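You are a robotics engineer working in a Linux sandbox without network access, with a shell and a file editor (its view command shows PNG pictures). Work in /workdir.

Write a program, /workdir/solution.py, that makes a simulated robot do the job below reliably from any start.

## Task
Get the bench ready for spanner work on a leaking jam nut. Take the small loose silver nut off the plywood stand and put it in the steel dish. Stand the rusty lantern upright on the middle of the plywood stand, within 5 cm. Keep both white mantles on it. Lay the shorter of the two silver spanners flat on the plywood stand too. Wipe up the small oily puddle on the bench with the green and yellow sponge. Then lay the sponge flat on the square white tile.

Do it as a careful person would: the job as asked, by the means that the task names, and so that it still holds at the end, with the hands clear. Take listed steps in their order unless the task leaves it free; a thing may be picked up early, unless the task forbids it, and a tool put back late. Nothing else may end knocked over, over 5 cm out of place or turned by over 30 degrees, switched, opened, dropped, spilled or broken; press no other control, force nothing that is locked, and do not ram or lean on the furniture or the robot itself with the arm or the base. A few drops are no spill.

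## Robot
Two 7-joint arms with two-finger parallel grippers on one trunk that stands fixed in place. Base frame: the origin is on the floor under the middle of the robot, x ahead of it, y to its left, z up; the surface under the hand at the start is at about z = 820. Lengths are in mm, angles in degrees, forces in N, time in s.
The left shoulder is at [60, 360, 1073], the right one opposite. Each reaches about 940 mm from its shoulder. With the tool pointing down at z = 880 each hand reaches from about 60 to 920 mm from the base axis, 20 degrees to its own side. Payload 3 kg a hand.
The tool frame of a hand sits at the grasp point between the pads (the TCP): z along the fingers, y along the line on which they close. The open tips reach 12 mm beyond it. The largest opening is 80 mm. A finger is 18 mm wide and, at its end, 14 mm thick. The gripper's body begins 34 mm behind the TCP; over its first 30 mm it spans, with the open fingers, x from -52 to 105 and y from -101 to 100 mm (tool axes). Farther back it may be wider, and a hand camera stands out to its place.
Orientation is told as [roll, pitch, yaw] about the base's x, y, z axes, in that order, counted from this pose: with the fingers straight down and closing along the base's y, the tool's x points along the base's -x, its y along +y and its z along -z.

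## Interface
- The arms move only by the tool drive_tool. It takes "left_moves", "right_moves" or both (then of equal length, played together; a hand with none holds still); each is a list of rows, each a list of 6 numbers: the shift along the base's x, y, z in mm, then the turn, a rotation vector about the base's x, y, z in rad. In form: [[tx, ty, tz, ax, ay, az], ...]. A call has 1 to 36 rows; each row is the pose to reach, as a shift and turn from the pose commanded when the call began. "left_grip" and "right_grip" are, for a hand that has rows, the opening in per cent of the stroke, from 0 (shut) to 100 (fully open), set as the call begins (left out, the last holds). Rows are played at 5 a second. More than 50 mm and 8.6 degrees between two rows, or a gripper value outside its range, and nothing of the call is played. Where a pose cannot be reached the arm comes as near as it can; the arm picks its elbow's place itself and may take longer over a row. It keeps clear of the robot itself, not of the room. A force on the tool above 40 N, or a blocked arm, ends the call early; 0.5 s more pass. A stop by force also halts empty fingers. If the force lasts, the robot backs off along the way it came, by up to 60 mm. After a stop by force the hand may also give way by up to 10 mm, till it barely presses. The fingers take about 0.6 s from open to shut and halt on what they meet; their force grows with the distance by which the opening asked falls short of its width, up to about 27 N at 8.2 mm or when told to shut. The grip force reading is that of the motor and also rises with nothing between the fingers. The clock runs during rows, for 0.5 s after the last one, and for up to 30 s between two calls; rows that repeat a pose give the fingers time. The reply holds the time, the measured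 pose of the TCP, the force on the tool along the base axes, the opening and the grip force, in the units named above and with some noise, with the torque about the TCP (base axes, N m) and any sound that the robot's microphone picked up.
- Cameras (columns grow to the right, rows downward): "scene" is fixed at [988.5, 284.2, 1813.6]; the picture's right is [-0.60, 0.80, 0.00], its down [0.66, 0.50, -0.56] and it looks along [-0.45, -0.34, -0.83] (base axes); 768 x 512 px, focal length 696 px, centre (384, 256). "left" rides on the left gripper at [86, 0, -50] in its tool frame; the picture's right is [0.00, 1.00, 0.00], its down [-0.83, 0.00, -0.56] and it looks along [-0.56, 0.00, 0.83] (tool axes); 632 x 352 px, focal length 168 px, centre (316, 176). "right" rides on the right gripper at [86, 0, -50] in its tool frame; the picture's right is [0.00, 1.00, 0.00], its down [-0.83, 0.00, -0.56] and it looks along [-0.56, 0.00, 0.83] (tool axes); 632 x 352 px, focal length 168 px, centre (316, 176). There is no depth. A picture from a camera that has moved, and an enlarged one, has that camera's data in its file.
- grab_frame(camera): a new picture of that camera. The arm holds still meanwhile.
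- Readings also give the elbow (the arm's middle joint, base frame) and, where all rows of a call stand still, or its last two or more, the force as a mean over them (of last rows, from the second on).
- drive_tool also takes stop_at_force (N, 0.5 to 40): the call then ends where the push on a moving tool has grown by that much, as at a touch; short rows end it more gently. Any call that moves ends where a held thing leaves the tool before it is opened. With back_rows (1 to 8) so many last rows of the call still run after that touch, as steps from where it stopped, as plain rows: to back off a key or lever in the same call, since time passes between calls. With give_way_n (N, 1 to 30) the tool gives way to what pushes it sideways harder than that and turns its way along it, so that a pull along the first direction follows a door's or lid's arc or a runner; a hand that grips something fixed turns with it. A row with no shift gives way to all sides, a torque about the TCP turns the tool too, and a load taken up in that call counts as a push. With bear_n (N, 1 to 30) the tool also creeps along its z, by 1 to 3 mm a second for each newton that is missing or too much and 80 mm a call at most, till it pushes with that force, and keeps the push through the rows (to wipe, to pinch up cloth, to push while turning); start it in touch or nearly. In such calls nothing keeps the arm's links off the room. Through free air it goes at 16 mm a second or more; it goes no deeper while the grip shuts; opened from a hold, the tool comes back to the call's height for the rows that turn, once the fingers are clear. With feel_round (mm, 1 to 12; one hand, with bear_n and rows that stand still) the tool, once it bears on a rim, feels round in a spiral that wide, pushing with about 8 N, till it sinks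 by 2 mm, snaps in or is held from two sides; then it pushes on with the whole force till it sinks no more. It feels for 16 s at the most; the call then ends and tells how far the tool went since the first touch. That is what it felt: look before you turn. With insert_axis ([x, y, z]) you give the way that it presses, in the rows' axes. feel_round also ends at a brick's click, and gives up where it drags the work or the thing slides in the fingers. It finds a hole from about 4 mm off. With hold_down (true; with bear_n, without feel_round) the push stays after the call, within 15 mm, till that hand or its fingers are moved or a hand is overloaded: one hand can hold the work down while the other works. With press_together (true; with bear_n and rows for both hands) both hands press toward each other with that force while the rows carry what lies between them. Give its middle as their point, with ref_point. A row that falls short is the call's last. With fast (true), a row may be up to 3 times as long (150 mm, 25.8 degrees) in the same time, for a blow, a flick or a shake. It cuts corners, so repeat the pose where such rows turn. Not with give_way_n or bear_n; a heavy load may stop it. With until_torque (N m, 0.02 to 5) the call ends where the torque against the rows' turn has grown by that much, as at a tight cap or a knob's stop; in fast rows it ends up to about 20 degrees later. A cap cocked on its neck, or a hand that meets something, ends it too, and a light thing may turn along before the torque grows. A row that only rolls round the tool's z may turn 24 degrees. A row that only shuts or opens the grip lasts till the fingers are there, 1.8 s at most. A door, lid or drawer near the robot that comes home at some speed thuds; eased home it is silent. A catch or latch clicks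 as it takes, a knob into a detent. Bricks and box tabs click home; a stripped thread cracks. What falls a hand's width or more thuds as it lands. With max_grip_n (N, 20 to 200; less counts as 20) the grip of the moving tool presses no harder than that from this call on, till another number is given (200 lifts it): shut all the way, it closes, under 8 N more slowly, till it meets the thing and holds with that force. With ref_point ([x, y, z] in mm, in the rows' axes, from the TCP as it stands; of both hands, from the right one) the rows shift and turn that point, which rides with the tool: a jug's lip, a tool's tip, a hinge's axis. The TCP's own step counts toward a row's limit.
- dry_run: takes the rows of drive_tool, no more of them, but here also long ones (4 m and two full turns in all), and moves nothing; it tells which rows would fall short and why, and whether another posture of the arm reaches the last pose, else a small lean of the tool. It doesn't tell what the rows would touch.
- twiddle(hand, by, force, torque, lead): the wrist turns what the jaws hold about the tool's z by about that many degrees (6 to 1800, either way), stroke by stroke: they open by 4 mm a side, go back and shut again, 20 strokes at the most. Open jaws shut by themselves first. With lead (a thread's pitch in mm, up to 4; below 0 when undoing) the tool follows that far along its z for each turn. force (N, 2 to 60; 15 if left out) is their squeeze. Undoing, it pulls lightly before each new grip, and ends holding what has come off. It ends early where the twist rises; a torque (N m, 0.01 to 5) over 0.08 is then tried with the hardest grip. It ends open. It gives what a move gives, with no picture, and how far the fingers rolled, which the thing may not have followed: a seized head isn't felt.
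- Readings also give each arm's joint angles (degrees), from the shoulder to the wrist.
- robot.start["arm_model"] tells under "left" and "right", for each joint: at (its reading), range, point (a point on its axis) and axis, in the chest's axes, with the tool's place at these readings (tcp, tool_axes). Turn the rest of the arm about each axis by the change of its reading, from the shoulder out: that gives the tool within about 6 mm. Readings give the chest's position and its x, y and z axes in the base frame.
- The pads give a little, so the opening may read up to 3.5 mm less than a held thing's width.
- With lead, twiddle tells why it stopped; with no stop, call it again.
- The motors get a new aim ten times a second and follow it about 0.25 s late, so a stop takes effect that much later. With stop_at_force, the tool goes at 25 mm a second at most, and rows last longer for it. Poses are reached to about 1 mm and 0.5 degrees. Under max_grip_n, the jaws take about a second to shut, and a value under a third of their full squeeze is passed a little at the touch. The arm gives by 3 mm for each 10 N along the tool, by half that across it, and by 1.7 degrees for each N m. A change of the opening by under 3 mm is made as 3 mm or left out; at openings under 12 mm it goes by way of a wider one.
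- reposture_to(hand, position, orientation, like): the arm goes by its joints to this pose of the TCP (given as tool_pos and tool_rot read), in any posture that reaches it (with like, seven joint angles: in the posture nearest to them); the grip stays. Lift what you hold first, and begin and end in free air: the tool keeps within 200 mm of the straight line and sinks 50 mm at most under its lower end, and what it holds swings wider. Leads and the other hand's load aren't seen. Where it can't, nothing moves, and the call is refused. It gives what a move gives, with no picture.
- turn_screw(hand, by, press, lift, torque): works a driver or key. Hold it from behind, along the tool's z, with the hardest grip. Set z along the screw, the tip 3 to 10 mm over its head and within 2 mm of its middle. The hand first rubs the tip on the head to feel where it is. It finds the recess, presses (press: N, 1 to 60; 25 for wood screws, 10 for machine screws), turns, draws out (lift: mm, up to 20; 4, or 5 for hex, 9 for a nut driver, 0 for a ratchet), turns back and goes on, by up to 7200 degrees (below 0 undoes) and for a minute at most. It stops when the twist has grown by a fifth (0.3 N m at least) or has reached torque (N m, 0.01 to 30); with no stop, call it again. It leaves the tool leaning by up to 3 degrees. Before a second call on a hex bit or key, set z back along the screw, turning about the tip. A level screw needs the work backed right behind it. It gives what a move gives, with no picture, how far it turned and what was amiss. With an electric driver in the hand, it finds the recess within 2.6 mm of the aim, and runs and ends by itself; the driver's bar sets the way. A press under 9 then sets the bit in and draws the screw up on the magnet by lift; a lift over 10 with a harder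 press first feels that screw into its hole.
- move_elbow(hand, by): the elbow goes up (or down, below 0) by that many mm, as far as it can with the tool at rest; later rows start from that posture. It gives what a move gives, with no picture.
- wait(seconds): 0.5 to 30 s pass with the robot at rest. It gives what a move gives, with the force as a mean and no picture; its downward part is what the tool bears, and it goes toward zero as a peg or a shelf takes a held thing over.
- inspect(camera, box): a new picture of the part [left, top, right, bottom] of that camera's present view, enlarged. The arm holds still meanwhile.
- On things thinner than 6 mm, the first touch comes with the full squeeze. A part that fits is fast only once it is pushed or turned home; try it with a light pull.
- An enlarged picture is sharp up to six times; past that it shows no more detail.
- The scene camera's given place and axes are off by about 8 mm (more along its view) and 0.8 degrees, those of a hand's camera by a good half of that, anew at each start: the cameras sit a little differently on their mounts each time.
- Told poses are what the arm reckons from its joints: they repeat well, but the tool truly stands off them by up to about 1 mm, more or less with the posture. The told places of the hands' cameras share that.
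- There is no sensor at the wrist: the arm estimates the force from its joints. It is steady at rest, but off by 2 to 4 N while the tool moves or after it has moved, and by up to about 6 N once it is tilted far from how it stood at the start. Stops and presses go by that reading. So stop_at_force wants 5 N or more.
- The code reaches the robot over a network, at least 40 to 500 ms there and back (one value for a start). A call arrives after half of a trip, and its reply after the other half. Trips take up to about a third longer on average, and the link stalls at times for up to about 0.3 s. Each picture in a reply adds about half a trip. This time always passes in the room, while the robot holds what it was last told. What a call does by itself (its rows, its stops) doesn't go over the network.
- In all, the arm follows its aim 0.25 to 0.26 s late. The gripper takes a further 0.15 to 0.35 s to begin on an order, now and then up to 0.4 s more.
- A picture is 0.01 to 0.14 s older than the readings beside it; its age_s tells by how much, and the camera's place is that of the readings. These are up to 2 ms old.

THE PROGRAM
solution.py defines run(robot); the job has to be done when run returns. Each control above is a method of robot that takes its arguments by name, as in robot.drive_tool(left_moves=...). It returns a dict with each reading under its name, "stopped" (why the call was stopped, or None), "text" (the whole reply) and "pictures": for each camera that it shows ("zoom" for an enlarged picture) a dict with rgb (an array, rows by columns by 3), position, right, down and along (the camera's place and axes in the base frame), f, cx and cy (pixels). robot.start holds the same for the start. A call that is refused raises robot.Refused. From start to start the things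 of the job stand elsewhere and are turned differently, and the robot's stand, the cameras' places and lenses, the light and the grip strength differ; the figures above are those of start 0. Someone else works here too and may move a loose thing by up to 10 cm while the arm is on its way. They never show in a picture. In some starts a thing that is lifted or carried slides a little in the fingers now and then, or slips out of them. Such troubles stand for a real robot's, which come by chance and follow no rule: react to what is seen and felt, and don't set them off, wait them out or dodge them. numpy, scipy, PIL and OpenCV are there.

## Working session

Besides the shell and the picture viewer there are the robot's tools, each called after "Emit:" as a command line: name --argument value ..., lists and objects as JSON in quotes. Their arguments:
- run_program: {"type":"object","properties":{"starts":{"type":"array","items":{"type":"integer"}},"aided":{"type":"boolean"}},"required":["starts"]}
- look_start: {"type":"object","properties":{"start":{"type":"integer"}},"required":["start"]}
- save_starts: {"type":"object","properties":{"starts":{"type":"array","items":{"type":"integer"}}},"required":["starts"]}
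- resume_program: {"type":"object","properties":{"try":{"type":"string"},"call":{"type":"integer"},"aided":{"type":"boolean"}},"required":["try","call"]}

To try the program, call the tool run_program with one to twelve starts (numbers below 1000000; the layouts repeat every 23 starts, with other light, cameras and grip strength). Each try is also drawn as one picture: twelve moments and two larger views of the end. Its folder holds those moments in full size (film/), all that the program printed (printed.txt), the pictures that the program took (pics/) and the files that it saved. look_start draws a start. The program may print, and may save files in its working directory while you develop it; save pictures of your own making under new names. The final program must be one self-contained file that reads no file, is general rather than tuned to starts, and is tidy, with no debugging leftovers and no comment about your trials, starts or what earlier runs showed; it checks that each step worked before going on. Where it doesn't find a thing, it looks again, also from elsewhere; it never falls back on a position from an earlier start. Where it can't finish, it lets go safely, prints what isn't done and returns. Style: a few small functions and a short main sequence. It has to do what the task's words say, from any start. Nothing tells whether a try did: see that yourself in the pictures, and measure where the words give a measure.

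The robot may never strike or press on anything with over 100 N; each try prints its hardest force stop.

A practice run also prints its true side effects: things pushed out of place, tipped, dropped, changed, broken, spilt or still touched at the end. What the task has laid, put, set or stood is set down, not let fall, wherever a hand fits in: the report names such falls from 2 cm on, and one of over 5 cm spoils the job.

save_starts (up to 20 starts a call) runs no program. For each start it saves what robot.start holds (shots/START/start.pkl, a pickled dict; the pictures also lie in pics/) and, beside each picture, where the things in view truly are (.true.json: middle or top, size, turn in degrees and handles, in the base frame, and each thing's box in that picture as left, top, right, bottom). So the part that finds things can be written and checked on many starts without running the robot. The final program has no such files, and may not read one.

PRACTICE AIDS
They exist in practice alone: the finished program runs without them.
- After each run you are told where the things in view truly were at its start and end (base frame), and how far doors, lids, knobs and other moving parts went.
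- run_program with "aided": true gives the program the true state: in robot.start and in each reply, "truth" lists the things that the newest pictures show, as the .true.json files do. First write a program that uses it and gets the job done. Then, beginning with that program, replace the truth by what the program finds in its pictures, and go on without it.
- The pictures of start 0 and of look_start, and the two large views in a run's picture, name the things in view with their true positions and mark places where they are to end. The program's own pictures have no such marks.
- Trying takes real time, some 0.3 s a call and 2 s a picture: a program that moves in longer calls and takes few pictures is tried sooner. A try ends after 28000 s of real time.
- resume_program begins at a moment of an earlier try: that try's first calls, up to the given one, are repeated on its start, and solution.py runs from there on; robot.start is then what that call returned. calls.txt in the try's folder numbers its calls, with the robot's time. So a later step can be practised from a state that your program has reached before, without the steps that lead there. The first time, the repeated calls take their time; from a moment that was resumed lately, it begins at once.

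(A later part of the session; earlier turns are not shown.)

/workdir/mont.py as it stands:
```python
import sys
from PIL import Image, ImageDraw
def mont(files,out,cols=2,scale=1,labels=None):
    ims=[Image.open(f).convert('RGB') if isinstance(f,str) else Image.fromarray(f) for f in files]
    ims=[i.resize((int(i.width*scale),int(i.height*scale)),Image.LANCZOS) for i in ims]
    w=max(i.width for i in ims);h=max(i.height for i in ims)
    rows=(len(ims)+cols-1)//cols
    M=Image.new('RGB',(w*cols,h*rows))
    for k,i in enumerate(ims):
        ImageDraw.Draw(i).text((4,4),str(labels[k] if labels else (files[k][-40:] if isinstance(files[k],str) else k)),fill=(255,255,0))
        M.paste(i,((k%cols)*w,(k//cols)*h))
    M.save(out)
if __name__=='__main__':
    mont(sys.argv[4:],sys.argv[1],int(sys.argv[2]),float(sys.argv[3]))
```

Emit:
run_program --starts '[700,701,702,703,704,705,706,707,708,709,710,711]'

```text
start 700: the program ran to its end; ended at 206 s after 103 calls; force stops 0; side effects: none; picture: runs/036_start700/film.png
truly, at the start (base frame, mm): hood nut middle [758.0, 140.0, 890.0], turned 83.0 degrees; steel parts dish middle [412.0, -335.0, 841.0], turned 151.0 degrees; pressure lantern middle [440.0, 300.0, 987.0], turned -90.0 degrees; plywood work stand top [700.0, 81.0, 885.0], turned -84.0 degrees; five-sixteenths spanner middle [306.0, -67.0, 822.0], turned 103.0 degrees; sponge middle [344.0, 70.0, 836.0]; glue drip tile middle [815.0, -236.0, 823.0], turned -169.0 degrees; right mantle holder middle [451.0, 279.0, 1047.0], turned to 0.0 degrees (shut 0.0, open 8.0); left mantle holder middle [451.0, 322.0, 1047.0], turned to 0.0 degrees (shut 0.0, open 8.0); lantern mantle middle [451.0, 281.0, 1023.0], turned -90.0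 degrees; lantern mantle middle [451.0, 324.0, 1024.0], turned -90.0 degrees; looped generator tube middle [430.0, 296.0, 1004.0], turned -90.0 degrees; lantern bail middle [470.0, 258.0, 938.0], turned to -0.0 degrees (shut 0.0, open 160.0); fuel valve wheel middle [454.0, 224.0, 924.0], turned to 0.0 degrees (shut 0.0, open 180.0); brass hand pump middle [580.0, -230.0, 830.0], turned 90.0 degrees; long gas lighter middle [636.0, -333.0, 829.0], turned -90.0 degrees
truly, at the end (base frame, mm): hood nut middle [404.0, -336.0, 839.0], turned 54.0 degrees; steel parts dish middle [412.0, -335.0, 841.0], turned 151.0 degrees; pressure lantern middle [689.0, 98.0, 1052.0], turned -90.0 degrees; plywood work stand top [700.0, 81.0, 885.0], turned -84.0 degrees; five-sixteenths spanner middle [652.0, -44.0, 887.0], turned 31.0 degrees; sponge middle [814.0, -236.0, 842.0]; glue drip tile middle [815.0, -236.0, 823.0], turned -169.0 degrees
truly, parts that move: right mantle holder turns from 0 (shut) to 8 (open) degrees: 0 at the start, 0 to 0 on the way, 0 at the end; left mantle holder turns from 0 (shut) to 8 (open) degrees: 0 at the start, 0 to 0 on the way, 0 at the end; lantern bail turns from 0 (shut) to 160 (open) degrees: -0 at the start, -0 to -0 on the way, -0 at the end; fuel valve wheel turns from 0 (shut) to 180 (open) degrees: 0 at the start, 0 to 0 on the way, 0 at the end; cable tie tail turns from 0 (shut) to -80 (open) degrees: -0 at the start, -0 to -0 on the way, -0 at the end; glue gun trigger turns from 0 (shut) to 16 (open) degrees: -0 at the start, -0 to -0 on the way, -0 at the end; stove case handle turns from 0 (shut) to 90 (open) degrees: -0 at the start, -0 to -0 on the way, -0 at the end; pump plunger slides from 0 (shut) to 90 (open)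 mm: 0 at the start, 0 to 0 on the way, 0 at the end
The job is done.

start 701: the program ran to its end; ended at 271 s after 120 calls; force stops 0; side effects: none; picture: runs/036_start701/film.png
truly, at the start (base frame, mm): hood nut middle [866.0, 94.0, 890.0], turned 28.0 degrees; steel parts dish middle [498.0, -274.0, 841.0], turned -73.0 degrees; pressure lantern middle [540.0, 300.0, 987.0], turned -90.0 degrees; plywood work stand top [800.0, 81.0, 885.0], turned -84.0 degrees; five-sixteenths spanner middle [482.0, -40.0, 822.0], turned -171.0 degrees; sponge middle [434.0, 126.0, 836.0]; glue drip tile middle [838.0, -356.0, 823.0], turned 139.0 degrees; left mantle holder middle [551.0, 322.0, 1047.0], turned to 0.0 degrees (shut 0.0, open 8.0); lantern mantle middle [551.0, 281.0, 1023.0], turned -90.0 degrees; lantern mantle middle [551.0, 324.0, 1024.0], turned -90.0 degrees; looped generator tube middle [530.0, 296.0, 1004.0], turned -90.0 degrees; generator jam nut middle [542.0, 293.0, 958.0], turned to 0.0 degrees (shut 0.0, open 1440.0); lantern bail middle [570.0, 258.0, 938.0], turned to -0.0 degrees (shut 0.0, open 160.0); fuel valve wheel middle [554.0, 224.0, 924.0], turned to 0.0 degrees (shut 0.0, open 180.0); filler cap middle [463.0, 297.0, 903.0], turned -90.0 degrees; brass hand pump middle [680.0, -230.0, 830.0], turned 90.0 degrees
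truly, at the end (base frame, mm): hood nut middle [500.0, -276.0, 839.0], turned 1.0 degrees; steel parts dish middle [498.0, -274.0, 841.0], turned -73.0 degrees; pressure lantern middle [799.0, 102.0, 1052.0], turned -90.0 degrees; plywood work stand top [800.0, 81.0, 885.0], turned -84.0 degrees; five-sixteenths spanner middle [759.0, -41.0, 887.0], turned -144.0 degrees; sponge middle [839.0, -357.0, 842.0]; glue drip tile middle [838.0, -356.0, 823.0], turned 139.0 degrees
truly, parts that move: left mantle holder turns from 0 (shut) to 8 (open) degrees: 0 at the start, 0 to 0 on the way, 0 at the end; generator jam nut turns from 0 (shut) to 1440 (open) degrees: 0 at the start, 0 to 0 on the way, 0 at the end; lantern bail turns from 0 (shut) to 160 (open) degrees: -0 at the start, -0 to -0 on the way, -0 at the end; fuel valve wheel turns from 0 (shut) to 180 (open) degrees: 0 at the start, 0 to 0 on the way, 0 at the end; pump plunger slides from 0 (shut) to 90 (open) mm: 0 at the start, 0 to 0 on the way, 0 at the end; right mantle holder turns from 0 (shut) to 8 (open) degrees: 0 at the start, 0 to 0 on the way, 0 at the end; cable tie tail turns from 0 (shut) to -80 (open) degrees: -0 at the start, -0 to -0 on the way, -0 at the end; glue gun trigger turns from 0 (shut) to 16 (open) degrees: -0 at the start, -0 to -0 on the way, -0 at the end
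The job is done.

start 702: the program ran to its end; ended at 220 s after 106 calls; force stops 0; side effects: none; picture: runs/036_start702/film.png
truly, at the start (base frame, mm): hood nut middle [840.0, -78.0, 890.0], turned 26.0 degrees; steel parts dish middle [470.0, -378.0, 841.0], turned 77.0 degrees; pressure lantern middle [540.0, 200.0, 987.0], turned -90.0 degrees; plywood work stand top [800.0, -19.0, 885.0], turned -84.0 degrees; five-sixteenths spanner middle [515.0, -95.0, 822.0], turned -15.0 degrees; sponge middle [432.0, 59.0, 836.0]; glue drip tile middle [839.0, -345.0, 823.0], turned -75.0 degrees; lantern mantle middle [551.0, 181.0, 1023.0], turned -90.0 degrees; lantern mantle middle [551.0, 224.0, 1024.0], turned -90.0 degrees; looped generator tube middle [530.0, 196.0, 1004.0], turned -90.0 degrees; generator jam nut middle [542.0, 194.0, 958.0], turned to 0.0 degrees (shut 0.0, open 1440.0); lantern bail middle [570.0, 158.0, 938.0], turned to -0.0 degrees (shut 0.0, open 160.0); fuel valve wheel middle [554.0, 124.0, 924.0], turned to 0.0 degrees (shut 0.0, open 180.0); filler cap middle [463.0, 197.0, 903.0], turned -90.0 degrees; brass hand pump middle [680.0, -330.0, 830.0], turned 90.0 degrees; pump plunger middle [680.0, -400.0, 830.0], slid to 0.0 (shut 0.0, open 90.0)
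truly, at the end (base frame, mm): hood nut middle [468.0, -378.0, 839.0], turned -12.0 degrees; steel parts dish middle [470.0, -378.0, 841.0], turned 77.0 degrees; pressure lantern middle [801.0, 2.0, 1052.0], turned -90.0 degrees; plywood work stand top [800.0, -19.0, 885.0], turned -84.0 degrees; five-sixteenths spanner middle [765.0, -139.0, 887.0], turned 36.0 degrees; sponge middle [841.0, -344.0, 842.0]; glue drip tile middle [839.0, -345.0, 823.0], turned -75.0 degrees
truly, parts that move: generator jam nut turns from 0 (shut) to 1440 (open) degrees: 0 at the start, 0 to 0 on the way, 0 at the end; lantern bail turns from 0 (shut) to 160 (open) degrees: -0 at the start, -0 to -0 on the way, -0 at the end; fuel valve wheel turns from 0 (shut) to 180 (open) degrees: 0 at the start, 0 to 0 on the way, 0 at the end; pump plunger slides from 0 (shut) to 90 (open) mm: 0 at the start, 0 to 0 on the way, 0 at the end; right mantle holder turns from 0 (shut) to 8 (open) degrees: 0 at the start, 0 to 0 on the way, 0 at the end; cable tie tail turns from 0 (shut) to -80 (open) degrees: -0 at the start, -0 to -0 on the way, -0 at the end; glue gun trigger turns from 0 (shut) to 16 (open) degrees: -0 at the start, -0 to -0 on the way, -0 at the end; stove case handle turns from 0 (shut) to 90 (open) degrees: -0 at the start, -0 to -0 on the way, -0 at the end
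The job is done.

start 703: the program ran to its end; ended at 249 s after 117 calls; force stops 1, the hardest at 40 N; side effects: none; picture: runs/036_start703/film.png
truly, at the start (base frame, mm): hood nut middle [799.0, 141.0, 890.0], turned 172.0 degrees; steel parts dish middle [501.0, -278.0, 841.0], turned 131.0 degrees; pressure lantern middle [490.0, 250.0, 987.0], turned -90.0 degrees; plywood work stand top [750.0, 31.0, 885.0], turned -84.0 degrees; five-sixteenths spanner middle [351.0, -171.0, 822.0], turned 98.0 degrees; sponge middle [463.0, -71.0, 836.0]; glue drip tile middle [822.0, -254.0, 823.0], turned 99.0 degrees; right mantle holder middle [501.0, 229.0, 1047.0], turned to 0.0 degrees (shut 0.0, open 8.0); lantern mantle middle [501.0, 231.0, 1023.0], turned -90.0 degrees; lantern mantle middle [501.0, 274.0, 1024.0], turned -90.0 degrees; looped generator tube middle [480.0, 246.0, 1004.0], turned -90.0 degrees; lantern bail middle [520.0, 208.0, 938.0], turned to -0.0 degrees (shut 0.0, open 160.0); fuel valve wheel middle [504.0, 174.0, 924.0], turned to 0.0 degrees (shut 0.0, open 180.0); filler cap middle [413.0, 247.0, 903.0], turned -90.0 degrees; hard foam pad middle [780.0, 272.0, 840.0], turned -90.0 degrees; stove knob middle [850.0, 229.0, 878.0], turned -69.0 degrees
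truly, at the end (base frame, mm): hood nut middle [503.0, -280.0, 839.0], turned 121.0 degrees; steel parts dish middle [501.0, -278.0, 841.0], turned 131.0 degrees; pressure lantern middle [749.0, 52.0, 1052.0], turned -90.0 degrees; plywood work stand top [750.0, 31.0, 885.0], turned -84.0 degrees; five-sixteenths spanner middle [710.0, -91.0, 887.0], turned -144.0 degrees; sponge middle [825.0, -255.0, 842.0]; glue drip tile middle [822.0, -254.0, 823.0], turned 99.0 degrees
truly, parts that move: right mantle holder turns from 0 (shut) to 8 (open) degrees: 0 at the start, 0 to 0 on the way, 0 at the end; lantern bail turns from 0 (shut) to 160 (open) degrees: -0 at the start, -0 to -0 on the way, -0 at the end; fuel valve wheel turns from 0 (shut) to 180 (open) degrees: 0 at the start, 0 to 0 on the way, 0 at the end; generator jam nut turns from 0 (shut) to 1440 (open) degrees: 0 at the start, 0 to 0 on the way, 0 at the end; cable tie tail turns from 0 (shut) to -80 (open) degrees: -0 at the start, -0 to -0 on the way, -0 at the end; glue gun trigger turns from 0 (shut) to 16 (open) degrees: -0 at the start, -0 to -0 on the way, -0 at the end; stove case handle turns from 0 (shut) to 90 (open) degrees: -0 at the start, -0 to -0 on the way, -0 at the end; pump plunger slides from 0 (shut) to 90 (open) mm: 0 at the start, 0 to 0 on the way, 0 at the end
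The job is done.

start 704: the program ran to its end; ended at 208 s after 104 calls; force stops 0; side effects: none; picture: runs/036_start704/film.png
truly, at the start (base frame, mm): hood nut middle [632.0, 86.0, 890.0], turned -72.0 degrees; steel parts dish middle [388.0, -319.0, 841.0], turned 74.0 degrees; pressure lantern middle [490.0, 300.0, 987.0], turned -90.0 degrees; plywood work stand top [750.0, 81.0, 885.0], turned -84.0 degrees; five-sixteenths spanner middle [428.0, -9.0, 822.0], turned 111.0 degrees; sponge middle [364.0, 136.0, 836.0]; glue drip tile middle [860.0, -218.0, 823.0], turned -177.0 degrees; right mantle holder middle [501.0, 279.0, 1047.0], turned to 0.0 degrees (shut 0.0, open 8.0); left mantle holder middle [501.0, 322.0, 1047.0], turned to 0.0 degrees (shut 0.0, open 8.0); lantern mantle middle [501.0, 281.0, 1023.0], turned -90.0 degrees; lantern mantle middle [501.0, 324.0, 1024.0], turned -90.0 degrees; looped generator tube middle [480.0, 296.0, 1004.0], turned -90.0 degrees; lantern bail middle [520.0, 258.0, 938.0], turned to -0.0 degrees (shut 0.0, open 160.0); fuel valve wheel middle [504.0, 224.0, 924.0], turned to 0.0 degrees (shut 0.0, open 180.0); plywood work stand middle [750.0, 81.0, 852.0], turned -84.0 degrees; pump plunger middle [630.0, -300.0, 830.0], slid to 0.0 (shut 0.0, open 90.0)
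truly, at the end (base frame, mm): hood nut middle [389.0, -320.0, 839.0], turned -123.0 degrees; steel parts dish middle [388.0, -319.0, 841.0], turned 74.0 degrees; pressure lantern middle [756.0, 101.0, 1052.0], turned -90.0 degrees; plywood work stand top [750.0, 81.0, 885.0], turned -84.0 degrees; five-sixteenths spanner middle [715.0, -40.0, 887.0], turned 36.0 degrees; sponge middle [864.0, -219.0, 842.0]; glue drip tile middle [860.0, -218.0, 823.0], turned -177.0 degrees
truly, parts that move: right mantle holder turns from 0 (shut) to 8 (open) degrees: 0 at the start, 0 to 0 on the way, 0 at the end; left mantle holder turns from 0 (shut) to 8 (open) degrees: 0 at the start, 0 to 0 on the way, 0 at the end; lantern bail turns from 0 (shut) to 160 (open) degrees: -0 at the start, -0 to -0 on the way, -0 at the end; fuel valve wheel turns from 0 (shut) to 180 (open) degrees: 0 at the start, 0 to 0 on the way, 0 at the end; pump plunger slides from 0 (shut) to 90 (open) mm: 0 at the start, 0 to 0 on the way, 0 at the end; generator jam nut turns from 0 (shut) to 1440 (open) degrees: 0 at the start, 0 to 0 on the way, 0 at the end; cable tie tail turns from 0 (shut) to -80 (open) degrees: -0 at the start, -0 to -0 on the way, -0 at the end; lighter trigger slides from 0 (shut) to 9 (open) mm: -0 at the start, -0 to -0 on the way, -0 at the end
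The job is done.

start 705: the program ran to its end; ended at 221 s after 105 calls; force stops 0; side effects: none; picture: runs/036_start705/film.png
truly, at the start (base frame, mm): hood nut middle [750.0, -50.0, 890.0], turned 24.0 degrees; steel parts dish middle [465.0, -274.0, 841.0], turned 136.0 degrees; pressure lantern middle [490.0, 250.0, 987.0], turned -90.0 degrees; plywood work stand top [750.0, 31.0, 885.0], turned -84.0 degrees; five-sixteenths spanner middle [478.0, -47.0, 822.0], turned 39.0 degrees; sponge middle [397.0, 74.0, 836.0]; glue drip tile middle [779.0, -258.0, 823.0], turned 84.0 degrees; left mantle holder middle [501.0, 272.0, 1047.0], turned to 0.0 degrees (shut 0.0, open 8.0); right mantle holder middle [501.0, 229.0, 1047.0], turned to 0.0 degrees (shut 0.0, open 8.0); lantern mantle middle [501.0, 274.0, 1024.0], turned -90.0 degrees; lantern mantle middle [501.0, 231.0, 1023.0], turned -90.0 degrees; looped generator tube middle [480.0, 246.0, 1004.0], turned -90.0 degrees; lantern bail middle [520.0, 208.0, 938.0], turned to -0.0 degrees (shut 0.0, open 160.0); fuel valve wheel middle [504.0, 174.0, 924.0], turned to 0.0 degrees (shut 0.0, open 180.0); brass hand pump middle [630.0, -280.0, 830.0], turned 90.0 degrees; pump plunger middle [630.0, -350.0, 830.0], slid to 0.0 (shut 0.0, open 90.0)
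truly, at the end (base frame, mm): hood nut middle [469.0, -277.0, 839.0], turned 1.0 degrees; steel parts dish middle [465.0, -274.0, 841.0], turned 136.0 degrees; pressure lantern middle [754.0, 50.0, 1052.0], turned -91.0 degrees; plywood work stand top [750.0, 31.0, 885.0], turned -84.0 degrees; five-sixteenths spanner middle [714.0, -91.0, 887.0], turned 36.0 degrees; sponge middle [779.0, -259.0, 842.0]; glue drip tile middle [779.0, -258.0, 823.0], turned 84.0 degrees
truly, parts that move: left mantle holder turns from 0 (shut) to 8 (open) degrees: 0 at the start, 0 to 0 on the way, 0 at the end; right mantle holder turns from 0 (shut) to 8 (open) degrees: 0 at the start, 0 to 0 on the way, 0 at the end; lantern bail turns from 0 (shut) to 160 (open) degrees: -0 at the start, -0 to -0 on the way, -0 at the end; fuel valve wheel turns from 0 (shut) to 180 (open) degrees: 0 at the start, 0 to 0 on the way, 0 at the end; pump plunger slides from 0 (shut) to 90 (open) mm: 0 at the start, 0 to 0 on the way, 0 at the end; generator jam nut turns from 0 (shut) to 1440 (open) degrees: 0 at the start, 0 to 0 on the way, 0 at the end; cable tie tail turns from 0 (shut) to -80 (open) degrees: -0 at the start, -0 to -0 on the way, -0 at the end; glue gun trigger turns from 0 (shut) to 16 (open) degrees: -0 at the start, -0 to -0 on the way, -0 at the end
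The job is done.

start 706: the program ran to its end; ended at 257 s after 125 calls; force stops 0; side effects: none; picture: runs/036_start706/film.png
truly, at the start (base frame, mm): hood nut middle [820.0, 165.0, 890.0], turned -46.0 degrees; steel parts dish middle [535.0, -362.0, 841.0], turned -2.0 degrees; pressure lantern middle [540.0, 300.0, 987.0], turned -90.0 degrees; plywood work stand top [800.0, 81.0, 885.0], turned -84.0 degrees; five-sixteenths spanner middle [444.0, -31.0, 822.0], turned 64.0 degrees; sponge middle [443.0, 130.0, 836.0]; glue drip tile middle [882.0, -267.0, 823.0], turned -110.0 degrees; right mantle holder middle [551.0, 279.0, 1047.0], turned to 0.0 degrees (shut 0.0, open 8.0); lantern mantle middle [551.0, 281.0, 1023.0], turned -90.0 degrees; left mantle holder middle [551.0, 322.0, 1047.0], turned to 0.0 degrees (shut 0.0, open 8.0); looped generator tube middle [530.0, 296.0, 1004.0], turned -90.0 degrees; lantern mantle middle [551.0, 324.0, 1024.0], turned -90.0 degrees; generator jam nut middle [542.0, 293.0, 958.0], turned to 0.0 degrees (shut 0.0, open 1440.0); lantern bail middle [570.0, 258.0, 938.0], turned to -0.0 degrees (shut 0.0, open 160.0); fuel valve wheel middle [554.0, 224.0, 924.0], turned to 0.0 degrees (shut 0.0, open 180.0); filler cap middle [463.0, 297.0, 903.0], turned -90.0 degrees
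truly, at the end (base frame, mm): hood nut middle [532.0, -357.0, 839.0], turned -68.0 degrees; steel parts dish middle [535.0, -362.0, 841.0], turned -2.0 degrees; pressure lantern middle [803.0, 108.0, 1052.0], turned -90.0 degrees; plywood work stand top [800.0, 81.0, 885.0], turned -84.0 degrees; five-sixteenths spanner middle [763.0, -33.0, 887.0], turned 36.0 degrees; sponge middle [884.0, -265.0, 842.0]; glue drip tile middle [882.0, -267.0, 823.0], turned -110.0 degrees
truly, parts that move: right mantle holder turns from 0 (shut) to 8 (open) degrees: 0 at the start, 0 to 0 on the way, 0 at the end; left mantle holder turns from 0 (shut) to 8 (open) degrees: 0 at the start, 0 to 0 on the way, 0 at the end; generator jam nut turns from 0 (shut) to 1440 (open) degrees: 0 at the start, 0 to 0 on the way, 0 at the end; lantern bail turns from 0 (shut) to 160 (open) degrees: -0 at the start, -0 to -0 on the way, -0 at the end; fuel valve wheel turns from 0 (shut) to 180 (open) degrees: 0 at the start, 0 to 0 on the way, 0 at the end; cable tie tail turns from 0 (shut) to -80 (open) degrees: -0 at the start, -0 to -0 on the way, -0 at the end; glue gun trigger turns from 0 (shut) to 16 (open) degrees: -0 at the start, -0 to -0 on the way, -0 at the end; stove case handle turns from 0 (shut) to 90 (open) degrees: -0 at the start, -0 to -0 on the way, -0 at the end
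The job is done.

start 707: the program ran to its end; ended at 259 s after 127 calls; force stops 1, the hardest at 40 N; side effects: none; picture: runs/036_start707/film.png
truly, at the start (base frame, mm): hood nut middle [814.0, 42.0, 890.0], turned 27.0 degrees; steel parts dish middle [454.0, -491.0, 841.0], turned 7.0 degrees; pressure lantern middle [440.0, 200.0, 987.0], turned -90.0 degrees; plywood work stand top [700.0, -19.0, 885.0], turned -84.0 degrees; five-sixteenths spanner middle [371.0, -167.0, 822.0], turned 3.0 degrees; sponge middle [323.0, -43.0, 836.0]; glue drip tile middle [718.0, -389.0, 823.0], turned 98.0 degrees; right mantle holder middle [451.0, 179.0, 1047.0], turned to 0.0 degrees (shut 0.0, open 8.0); left mantle holder middle [451.0, 222.0, 1047.0], turned to 0.0 degrees (shut 0.0, open 8.0); lantern mantle middle [451.0, 181.0, 1023.0], turned -90.0 degrees; lantern mantle middle [451.0, 224.0, 1024.0], turned -90.0 degrees; looped generator tube middle [430.0, 196.0, 1004.0], turned -90.0 degrees; lantern bail middle [470.0, 158.0, 938.0], turned to -0.0 degrees (shut 0.0, open 160.0); brass hand pump middle [580.0, -330.0, 830.0], turned 90.0 degrees; fuel valve wheel middle [454.0, 124.0, 924.0], turned to 0.0 degrees (shut 0.0, open 180.0); pump plunger middle [580.0, -400.0, 830.0], slid to 0.0 (shut 0.0, open 90.0)
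truly, at the end (base frame, mm): hood nut middle [448.0, -489.0, 839.0], turned -1.0 degrees; steel parts dish middle [454.0, -491.0, 841.0], turned 7.0 degrees; pressure lantern middle [695.0, 3.0, 1052.0], turned -91.0 degrees; plywood work stand top [700.0, -19.0, 885.0], turned -84.0 degrees; five-sixteenths spanner middle [657.0, -136.0, 887.0], turned 36.0 degrees; sponge middle [718.0, -389.0, 842.0]; glue drip tile middle [718.0, -389.0, 823.0], turned 98.0 degrees
truly, parts that move: right mantle holder turns from 0 (shut) to 8 (open) degrees: 0 at the start, 0 to 0 on the way, 0 at the end; left mantle holder turns from 0 (shut) to 8 (open) degrees: 0 at the start, 0 to 0 on the way, 0 at the end; lantern bail turns from 0 (shut) to 160 (open) degrees: -0 at the start, -0 to -0 on the way, -0 at the end; fuel valve wheel turns from 0 (shut) to 180 (open) degrees: 0 at the start, 0 to 0 on the way, 0 at the end; pump plunger slides from 0 (shut) to 90 (open) mm: 0 at the start, 0 to 0 on the way, 0 at the end; lighter trigger slides from 0 (shut) to 9 (open) mm: -0 at the start, -0 to -0 on the way, -0 at the end; cable tie tail turns from 0 (shut) to -80 (open) degrees: -0 at the start, -0 to -0 on the way, -0 at the end; glue gun trigger turns from 0 (shut) to 16 (open) degrees: -0 at the start, -0 to -0 on the way, -0 at the end
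Setback: the fingers missed the spanner
Setback: stopped in row 8 (right hand): the held thing left the tool; the commanded pose is now the measured one
The job is done.

start 708: the program ran to its end; ended at 196 s after 95 calls; force stops 0; side effects: none; picture: runs/036_start708/film.png
truly, at the start (base frame, mm): hood nut middle [657.0, 55.0, 890.0], turned 78.0 degrees; steel parts dish middle [344.0, -324.0, 841.0], turned -5.0 degrees; pressure lantern middle [440.0, 250.0, 987.0], turned -90.0 degrees; plywood work stand top [700.0, 31.0, 885.0], turned -84.0 degrees; five-sixteenths spanner middle [447.0, -230.0, 822.0], turned 90.0 degrees; sponge middle [328.0, 59.0, 836.0]; glue drip tile middle [739.0, -386.0, 823.0], turned 136.0 degrees; lantern mantle middle [451.0, 231.0, 1023.0], turned -90.0 degrees; lantern mantle middle [451.0, 274.0, 1024.0], turned -90.0 degrees; looped generator tube middle [430.0, 246.0, 1004.0], turned -90.0 degrees; generator jam nut middle [442.0, 244.0, 958.0], turned to 0.0 degrees (shut 0.0, open 1440.0); lantern bail middle [470.0, 208.0, 938.0], turned to -0.0 degrees (shut 0.0, open 160.0); fuel valve wheel middle [454.0, 174.0, 924.0], turned to 0.0 degrees (shut 0.0, open 180.0); filler cap middle [363.0, 247.0, 903.0], turned -90.0 degrees; brass hand pump middle [580.0, -280.0, 830.0], turned 90.0 degrees; pump plunger middle [580.0, -350.0, 830.0], slid to 0.0 (shut 0.0, open 90.0)
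truly, at the end (base frame, mm): hood nut middle [347.0, -324.0, 839.0], turned 58.0 degrees; steel parts dish middle [344.0, -324.0, 841.0], turned -5.0 degrees; pressure lantern middle [702.0, 54.0, 1052.0], turned -90.0 degrees; plywood work stand top [700.0, 31.0, 885.0], turned -84.0 degrees; five-sixteenths spanner middle [664.0, -87.0, 887.0], turned -144.0 degrees; sponge middle [740.0, -385.0, 842.0]; glue drip tile middle [739.0, -386.0, 823.0], turned 136.0 degrees
truly, parts that move: generator jam nut turns from 0 (shut) to 1440 (open) degrees: 0 at the start, 0 to 0 on the way, 0 at the end; lantern bail turns from 0 (shut) to 160 (open) degrees: -0 at the start, -0 to -0 on the way, -0 at the end; fuel valve wheel turns from 0 (shut) to 180 (open) degrees: 0 at the start, 0 to 0 on the way, 0 at the end; pump plunger slides from 0 (shut) to 90 (open) mm: 0 at the start, 0 to 0 on the way, 0 at the end; lighter trigger slides from 0 (shut) to 9 (open) mm: -0 at the start, -0 to -0 on the way, -0 at the end; left mantle holder turns from 0 (shut) to 8 (open) degrees: 0 at the start, 0 to 0 on the way, 0 at the end; right mantle holder turns from 0 (shut) to 8 (open) degrees: 0 at the start, 0 to 0 on the way, 0 at the end; cable tie tail turns from 0 (shut) to -80 (open) degrees: -0 at the start, -0 to -0 on the way, -0 at the end
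The job is done.

start 709: the program ran to its end; ended at 255 s after 124 calls; force stops 0; side effects: none; picture: runs/036_start709/film.png
truly, at the start (base frame, mm): hood nut middle [770.0, 218.0, 890.0], turned -90.0 degrees; steel parts dish middle [401.0, -295.0, 841.0], turned -74.0 degrees; pressure lantern middle [490.0, 300.0, 987.0], turned -90.0 degrees; plywood work stand top [750.0, 81.0, 885.0], turned -84.0 degrees; five-sixteenths spanner middle [379.0, -40.0, 822.0], turned -10.0 degrees; sponge middle [535.0, -6.0, 836.0]; glue drip tile middle [818.0, -209.0, 823.0], turned 45.0 degrees; left mantle holder middle [501.0, 322.0, 1047.0], turned to 0.0 degrees (shut 0.0, open 8.0); right mantle holder middle [501.0, 279.0, 1047.0], turned to 0.0 degrees (shut 0.0, open 8.0); lantern mantle middle [501.0, 324.0, 1024.0], turned -90.0 degrees; lantern mantle middle [501.0, 281.0, 1023.0], turned -90.0 degrees; looped generator tube middle [480.0, 296.0, 1004.0], turned -90.0 degrees; generator jam nut middle [492.0, 293.0, 958.0], turned to 0.0 degrees (shut 0.0, open 1440.0); lantern bail middle [520.0, 258.0, 938.0], turned to -0.0 degrees (shut 0.0, open 160.0); brass hand pump middle [630.0, -230.0, 830.0], turned 90.0 degrees; fuel valve wheel middle [504.0, 224.0, 924.0], turned to 0.0 degrees (shut 0.0, open 180.0)
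truly, at the end (base frame, mm): hood nut middle [397.0, -296.0, 839.0], turned -119.0 degrees; steel parts dish middle [401.0, -295.0, 841.0], turned -74.0 degrees; pressure lantern middle [749.0, 101.0, 1052.0], turned -89.0 degrees; plywood work stand top [750.0, 81.0, 885.0], turned -84.0 degrees; five-sixteenths spanner middle [710.0, -38.0, 887.0], turned 36.0 degrees; sponge middle [817.0, -209.0, 842.0]; glue drip tile middle [818.0, -209.0, 823.0], turned 45.0 degrees
truly, parts that move: left mantle holder turns from 0 (shut) to 8 (open) degrees: 0 at the start, 0 to 0 on the way, 0 at the end; right mantle holder turns from 0 (shut) to 8 (open) degrees: 0 at the start, 0 to 0 on the way, 0 at the end; generator jam nut turns from 0 (shut) to 1440 (open) degrees: 0 at the start, 0 to 0 on the way, 0 at the end; lantern bail turns from 0 (shut) to 160 (open) degrees: -0 at the start, -0 to -0 on the way, -0 at the end; fuel valve wheel turns from 0 (shut) to 180 (open) degrees: 0 at the start, 0 to 0 on the way, 0 at the end; pump plunger slides from 0 (shut) to 90 (open) mm: 0 at the start, 0 to 0 on the way, 0 at the end; cable tie tail turns from 0 (shut) to -80 (open) degrees: -0 at the start, -0 to -0 on the way, -0 at the end; glue gun trigger turns from 0 (shut) to 16 (open) degrees: -0 at the start, -0 to -0 on the way, -0 at the end
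Setback: stopped in row 6 (left hand): the held thing left the tool; the commanded pose is now the measured one
The job is done.

start 710: the program ran to its end; ended at 254 s after 129 calls; force stops 0; side effects: none; picture: runs/036_start710/film.png
truly, at the start (base frame, mm): hood nut middle [765.0, 133.0, 890.0], turned 91.0 degrees; steel parts dish middle [447.0, -267.0, 841.0], turned 168.0 degrees; pressure lantern middle [490.0, 250.0, 987.0], turned -90.0 degrees; plywood work stand top [750.0, 31.0, 885.0], turned -84.0 degrees; five-sixteenths spanner middle [467.0, -129.0, 822.0], turned 4.0 degrees; sponge middle [422.0, -40.0, 836.0]; glue drip tile middle [850.0, -238.0, 823.0], turned 104.0 degrees; left mantle holder middle [501.0, 272.0, 1047.0], turned to 0.0 degrees (shut 0.0, open 8.0); right mantle holder middle [501.0, 229.0, 1047.0], turned to 0.0 degrees (shut 0.0, open 8.0); lantern mantle middle [501.0, 274.0, 1024.0], turned -90.0 degrees; lantern mantle middle [501.0, 231.0, 1023.0], turned -90.0 degrees; looped generator tube middle [480.0, 246.0, 1004.0], turned -90.0 degrees; generator jam nut middle [492.0, 244.0, 958.0], turned to 0.0 degrees (shut 0.0, open 1440.0); lantern bail middle [520.0, 208.0, 938.0], turned to -0.0 degrees (shut 0.0, open 160.0); fuel valve wheel middle [504.0, 174.0, 924.0], turned to 0.0 degrees (shut 0.0, open 180.0); filler cap middle [413.0, 247.0, 903.0], turned -90.0 degrees
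truly, at the end (base frame, mm): hood nut middle [445.0, -267.0, 839.0], turned 62.0 degrees; steel parts dish middle [447.0, -267.0, 841.0], turned 168.0 degrees; pressure lantern middle [749.0, 58.0, 1052.0], turned -90.0 degrees; plywood work stand top [750.0, 31.0, 885.0], turned -84.0 degrees; five-sixteenths spanner middle [709.0, -83.0, 887.0], turned 36.0 degrees; sponge middle [853.0, -248.0, 842.0]; glue drip tile middle [850.0, -238.0, 823.0], turned 104.0 degrees
truly, parts that move: left mantle holder turns from 0 (shut) to 8 (open) degrees: 0 at the start, 0 to 0 on the way, 0 at the end; right mantle holder turns from 0 (shut) to 8 (open) degrees: 0 at the start, 0 to 0 on the way, 0 at the end; generator jam nut turns from 0 (shut) to 1440 (open) degrees: 0 at the start, 0 to 0 on the way, 0 at the end; lantern bail turns from 0 (shut) to 160 (open) degrees: -0 at the start, -0 to -0 on the way, -0 at the end; fuel valve wheel turns from 0 (shut) to 180 (open) degrees: 0 at the start, 0 to 0 on the way, 0 at the end; cable tie tail turns from 0 (shut) to -80 (open) degrees: -0 at the start, -0 to -0 on the way, -0 at the end; glue gun trigger turns from 0 (shut) to 16 (open) degrees: -0 at the start, -0 to -0 on the way, -0 at the end; stove case handle turns from 0 (shut) to 90 (open) degrees: -0 at the start, -0 to -0 on the way, -0 at the end
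Setback: stopped in row 4 (left hand): the held thing left the tool; the commanded pose is now the measured one
The job is done.

start 711: the program ran to its end; ended at 238 s after 114 calls; force stops 0; side effects: none; picture: runs/036_start711/film.png
truly, at the start (base frame, mm): hood nut middle [712.0, 110.0, 890.0], turned -111.0 degrees; steel parts dish middle [373.0, -398.0, 841.0], turned 103.0 degrees; pressure lantern middle [440.0, 250.0, 987.0], turned -90.0 degrees; plywood work stand top [700.0, 31.0, 885.0], turned -84.0 degrees; five-sixteenths spanner middle [301.0, -206.0, 822.0], turned -85.0 degrees; sponge middle [384.0, -86.0, 836.0]; glue drip tile middle [762.0, -243.0, 823.0], turned 144.0 degrees; lantern mantle middle [451.0, 274.0, 1024.0], turned -90.0 degrees; lantern bail middle [470.0, 208.0, 938.0], turned to -0.0 degrees (shut 0.0, open 160.0); cable tie tail middle [895.0, 65.0, 989.0], turned to -0.0 degrees (shut 0.0, open -80.0); fuel valve wheel middle [454.0, 174.0, 924.0], turned to 0.0 degrees (shut 0.0, open 180.0); brass hand pump middle [580.0, -280.0, 830.0], turned 90.0 degrees; pump plunger middle [580.0, -350.0, 830.0], slid to 0.0 (shut 0.0, open 90.0); plywood work stand middle [700.0, 31.0, 852.0], turned -84.0 degrees; lighter trigger middle [624.0, -359.0, 829.0], slid to -0.0 (shut 0.0, open 9.0); stove knob middle [800.0, 229.0, 878.0], turned -69.0 degrees
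truly, at the end (base frame, mm): hood nut middle [374.0, -398.0, 839.0], turned -136.0 degrees; steel parts dish middle [373.0, -398.0, 841.0], turned 103.0 degrees; pressure lantern middle [701.0, 52.0, 1052.0], turned -89.0 degrees; plywood work stand top [700.0, 31.0, 885.0], turned -84.0 degrees; five-sixteenths spanner middle [662.0, -90.0, 887.0], turned 36.0 degrees; sponge middle [764.0, -243.0, 842.0]; glue drip tile middle [762.0, -243.0, 823.0], turned 144.0 degrees
truly, parts that move: lantern bail turns from 0 (shut) to 160 (open) degrees: -0 at the start, -0 to -0 on the way, -0 at the end; cable tie tail turns from 0 (shut) to -80 (open) degrees: -0 at the start, -0 to -0 on the way, -0 at the end; fuel valve wheel turns from 0 (shut) to 180 (open) degrees: 0 at the start, 0 to 0 on the way, 0 at the end; pump plunger slides from 0 (shut) to 90 (open) mm: 0 at the start, 0 to 0 on the way, 0 at the end; lighter trigger slides from 0 (shut) to 9 (open) mm: -0 at the start, -0 to -0 on the way, -0 at the end; right mantle holder turns from 0 (shut) to 8 (open) degrees: 0 at the start, 0 to 0 on the way, 0 at the end; glue gun trigger turns from 0 (shut) to 16 (open) degrees: -0 at the start, -0 to -0 on the way, -0 at the end; stove case handle turns from 0 (shut) to 90 (open) degrees: -0 at the start, -0 to -0 on the way, -0 at the end
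Setback: stopped in row 7 (right hand): the held thing left the tool; the commanded pose is now the measured one
The job is done.
```

```bash
cd /workdir && ls runs/036_start709 runs/036_start709/film; sed -n 1,36p runs/036_start709/calls.txt | tr '\n' ';'; echo; sed -n 1,36p runs/036_start710/calls.txt | tr '\n' ';'; echo; for s in 701 703 706; do sed -n 14,32p runs/036_start$s/calls.txt | tr '\n' ';'; echo; done; echo; grep -l "" runs/*/log.txt | while read f; do if grep -q "^ *[0-9.]* l n1 {'left_grip': 0.0}.* op 1[0-9]\." $f; then echo -n "$f: "; grep -A3 "^ *[0-9.]* l n1 {'left_grip': 0.0}.* op 1[0-9]\." $f | grep -c "left the tool"; fi; done | tr '\n' ' '
```

```text
runs/036_start709:
calls.txt
film
film.png
pics
printed.txt
solution.py

runs/036_start709/film:
00_0s.png
01_17s.png
02_35s.png
03_45s.png
04_65s.png
05_89s.png
06_108s.png
07_136s.png
08_161s.png
09_185s.png
10_223s.png
11_255s.png
1 1.9 s drive_tool;2 3.0 s drive_tool;3 5.3 s drive_tool;4 8.0 s drive_tool;5 8.1 s inspect;6 10.5 s drive_tool;7 10.6 s inspect;8 11.1 s inspect;9 13.2 s drive_tool;10 13.3 s inspect;11 13.9 s inspect;12 16.6 s drive_tool;13 20.1 s drive_tool;14 22.5 s drive_tool;15 22.7 s inspect;16 25.6 s reposture_to;17 26.9 s drive_tool;18 28.9 s drive_tool;19 33.8 s drive_tool;20 34.7 s drive_tool;21 35.5 s drive_tool;22 36.6 s drive_tool;23 37.4 s drive_tool;24 38.7 s drive_tool;25 39.8 s drive_tool;26 41.6 s drive_tool;27 42.9 s drive_tool;28 44.9 s drive_tool;29 47.8 s reposture_to;30 50.6 s drive_tool;31 53.9 s drive_tool;32 56.8 s drive_tool;33 57.0 s inspect;34 57.4 s inspect;35 60.8 s drive_tool;36 61.0 s inspect;
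1 1.7 s drive_tool;2 2.7 s drive_tool;3 4.9 s drive_tool;4 7.8 s drive_tool;5 7.9 s inspect;6 10.1 s drive_tool;7 10.2 s inspect;8 10.6 s inspect;9 12.7 s drive_tool;10 12.8 s inspect;11 13.4 s inspect;12 16.0 s drive_tool;13 19.8 s drive_tool;14 22.0 s drive_tool;15 22.1 s inspect;16 23.2 s drive_tool;17 25.9 s reposture_to;18 27.1 s drive_tool;19 29.1 s drive_tool;20 34.0 s drive_tool;21 34.8 s drive_tool;22 36.0 s drive_tool;23 37.0 s drive_tool;24 38.5 s drive_tool;25 39.7 s drive_tool;26 41.7 s drive_tool;27 44.6 s reposture_to;28 47.5 s drive_tool;29 50.7 s drive_tool;30 53.7 s drive_tool;31 53.8 s inspect;32 54.1 s inspect;33 57.5 s drive_tool;34 57.6 s inspect;35 61.8 s drive_tool;36 61.9 s inspect;
14 25.6 s drive_tool;15 25.8 s inspect;16 28.8 s reposture_to;17 30.4 s drive_tool;18 32.6 s drive_tool;19 37.3 s drive_tool;20 38.3 s drive_tool;21 39.9 s drive_tool;22 41.1 s drive_tool;23 42.9 s drive_tool;24 47.2 s drive_tool;25 48.5 s drive_tool;26 51.1 s drive_tool;27 54.0 s reposture_to;28 57.1 s drive_tool;29 60.5 s drive_tool;30 65.3 s drive_tool;31 65.6 s inspect;32 67.5 s drive_tool;
14 22.2 s drive_tool;15 22.3 s inspect;16 25.1 s reposture_to;17 26.4 s drive_tool;18 28.4 s drive_tool;19 33.3 s drive_tool;20 34.1 s drive_tool;21 35.3 s drive_tool;22 36.3 s drive_tool;23 38.4 s drive_tool;24 42.6 s drive_tool;25 43.8 s drive_tool;26 46.2 s drive_tool;27 49.2 s reposture_to;28 52.1 s drive_tool;29 55.3 s drive_tool;30 59.6 s drive_tool;31 59.7 s inspect;32 61.1 s drive_tool;
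14 22.3 s drive_tool;15 22.4 s inspect;16 23.4 s drive_tool;17 26.0 s reposture_to;18 27.4 s drive_tool;19 29.4 s drive_tool;20 34.3 s drive_tool;21 35.1 s drive_tool;22 36.3 s drive_tool;23 37.3 s drive_tool;24 38.9 s drive_tool;25 43.2 s drive_tool;26 44.4 s drive_tool;27 46.8 s drive_tool;28 49.9 s reposture_to;29 52.5 s drive_tool;30 55.9 s drive_tool;31 60.5 s drive_tool;32 60.6 s inspect;

runs/008_start103/log.txt: 0 runs/008_start112/log.txt: 2 runs/009_start200/log.txt: 0 runs/009_start203/log.txt: 0 runs/018_start208/log.txt: 0 runs/018_start218/log.txt: 0 runs/020_start13/log.txt: 0 runs/022_start13/log.txt: 0 runs/022_start19/log.txt: 0 runs/023_start300/log.txt: 0 runs/023_start310/log.txt: 0 runs/029_start310/log.txt: 0 runs/031_start312/log.txt: 0 runs/031_start315/log.txt: 0 runs/031_start318/log.txt: 0 runs/031_start323/log.txt: 0 runs/032_start315/log.txt: 2 runs/032_start318/log.txt: 0 runs/032_start319/log.txt: 2 runs/032_start321/log.txt: 0 runs/033_start503/log.txt: 0 
```

View /workdir/runs/036_start709/film.png

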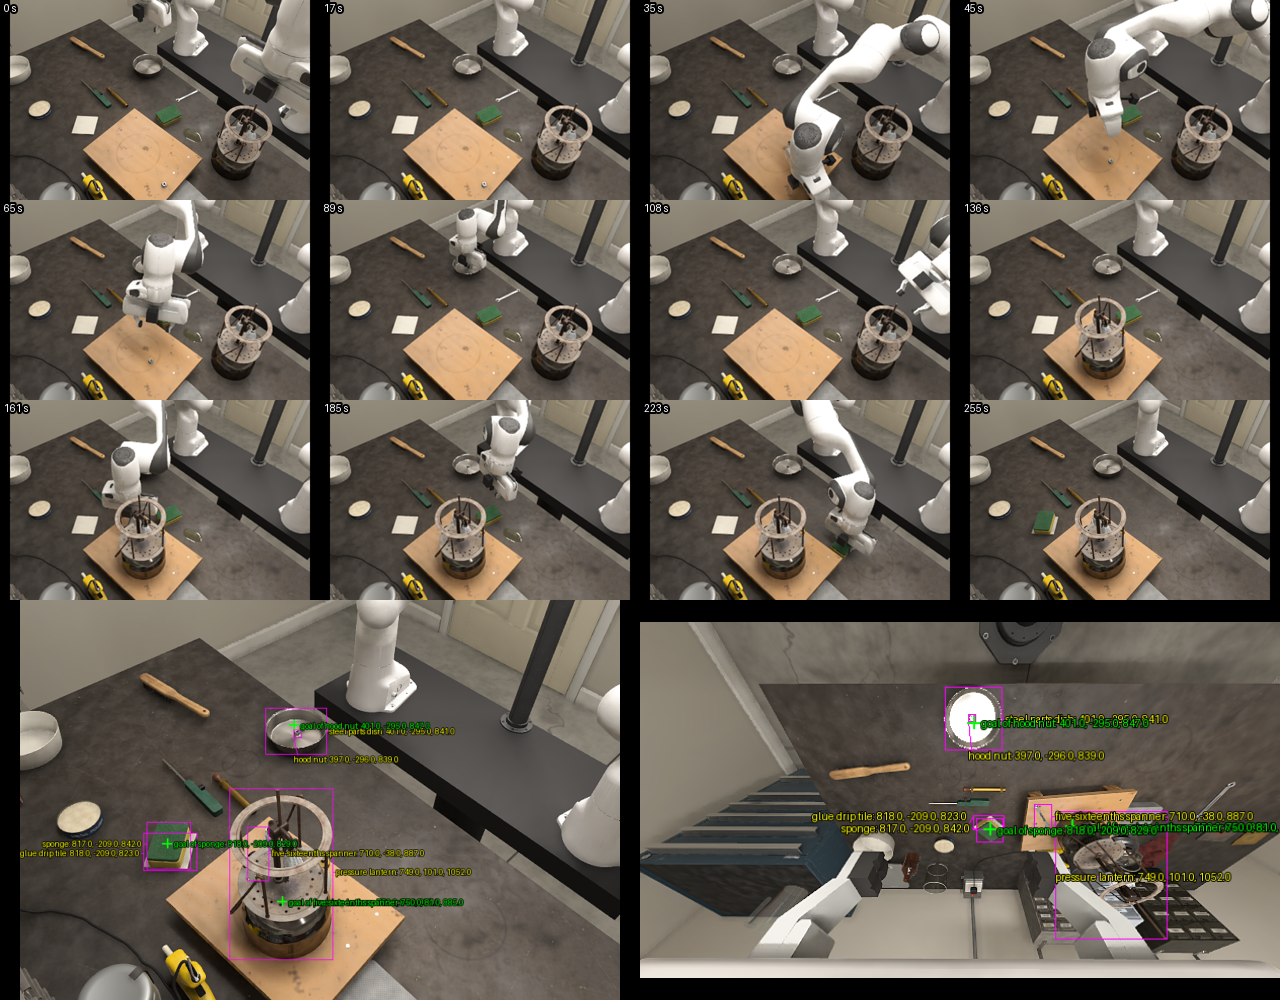

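```bash
cd /workdir && python - <<'E'
import glob
from mont import mont
from PIL import Image
import numpy as np
fs=[sorted(glob.glob(f'runs/036_start{s}/film/*'))[-1] for s in range(700,712)]
print(Image.open(fs[0]).size)
ims=[np.array(Image.open(f).convert('RGB').crop((110,60,640,500))) for f in fs]
mont(ims,'v.png',4,0.85,list(range(700,712)))
L=[(689,98,700,81),(799,102,800,81),(801,2,800,-19),(749,52,750,31),(756,101,750,81),(754,50,750,31),(803,108,800,81),(695,3,700,-19),(702,54,700,31),(749,101,750,81),(749,58,750,31),(701,52,700,31)]
print([round(np.hypot(a-c,b-d)) for a,b,c,d in L])
E
for s in 703 707 711; do echo $s; ls runs/036_start$s/pics | wc -l; done
```

```text
(640, 400)
[20, 21, 21, 21, 21, 19, 27, 23, 23, 20, 27, 21]
703
60
707
66
711
62
```

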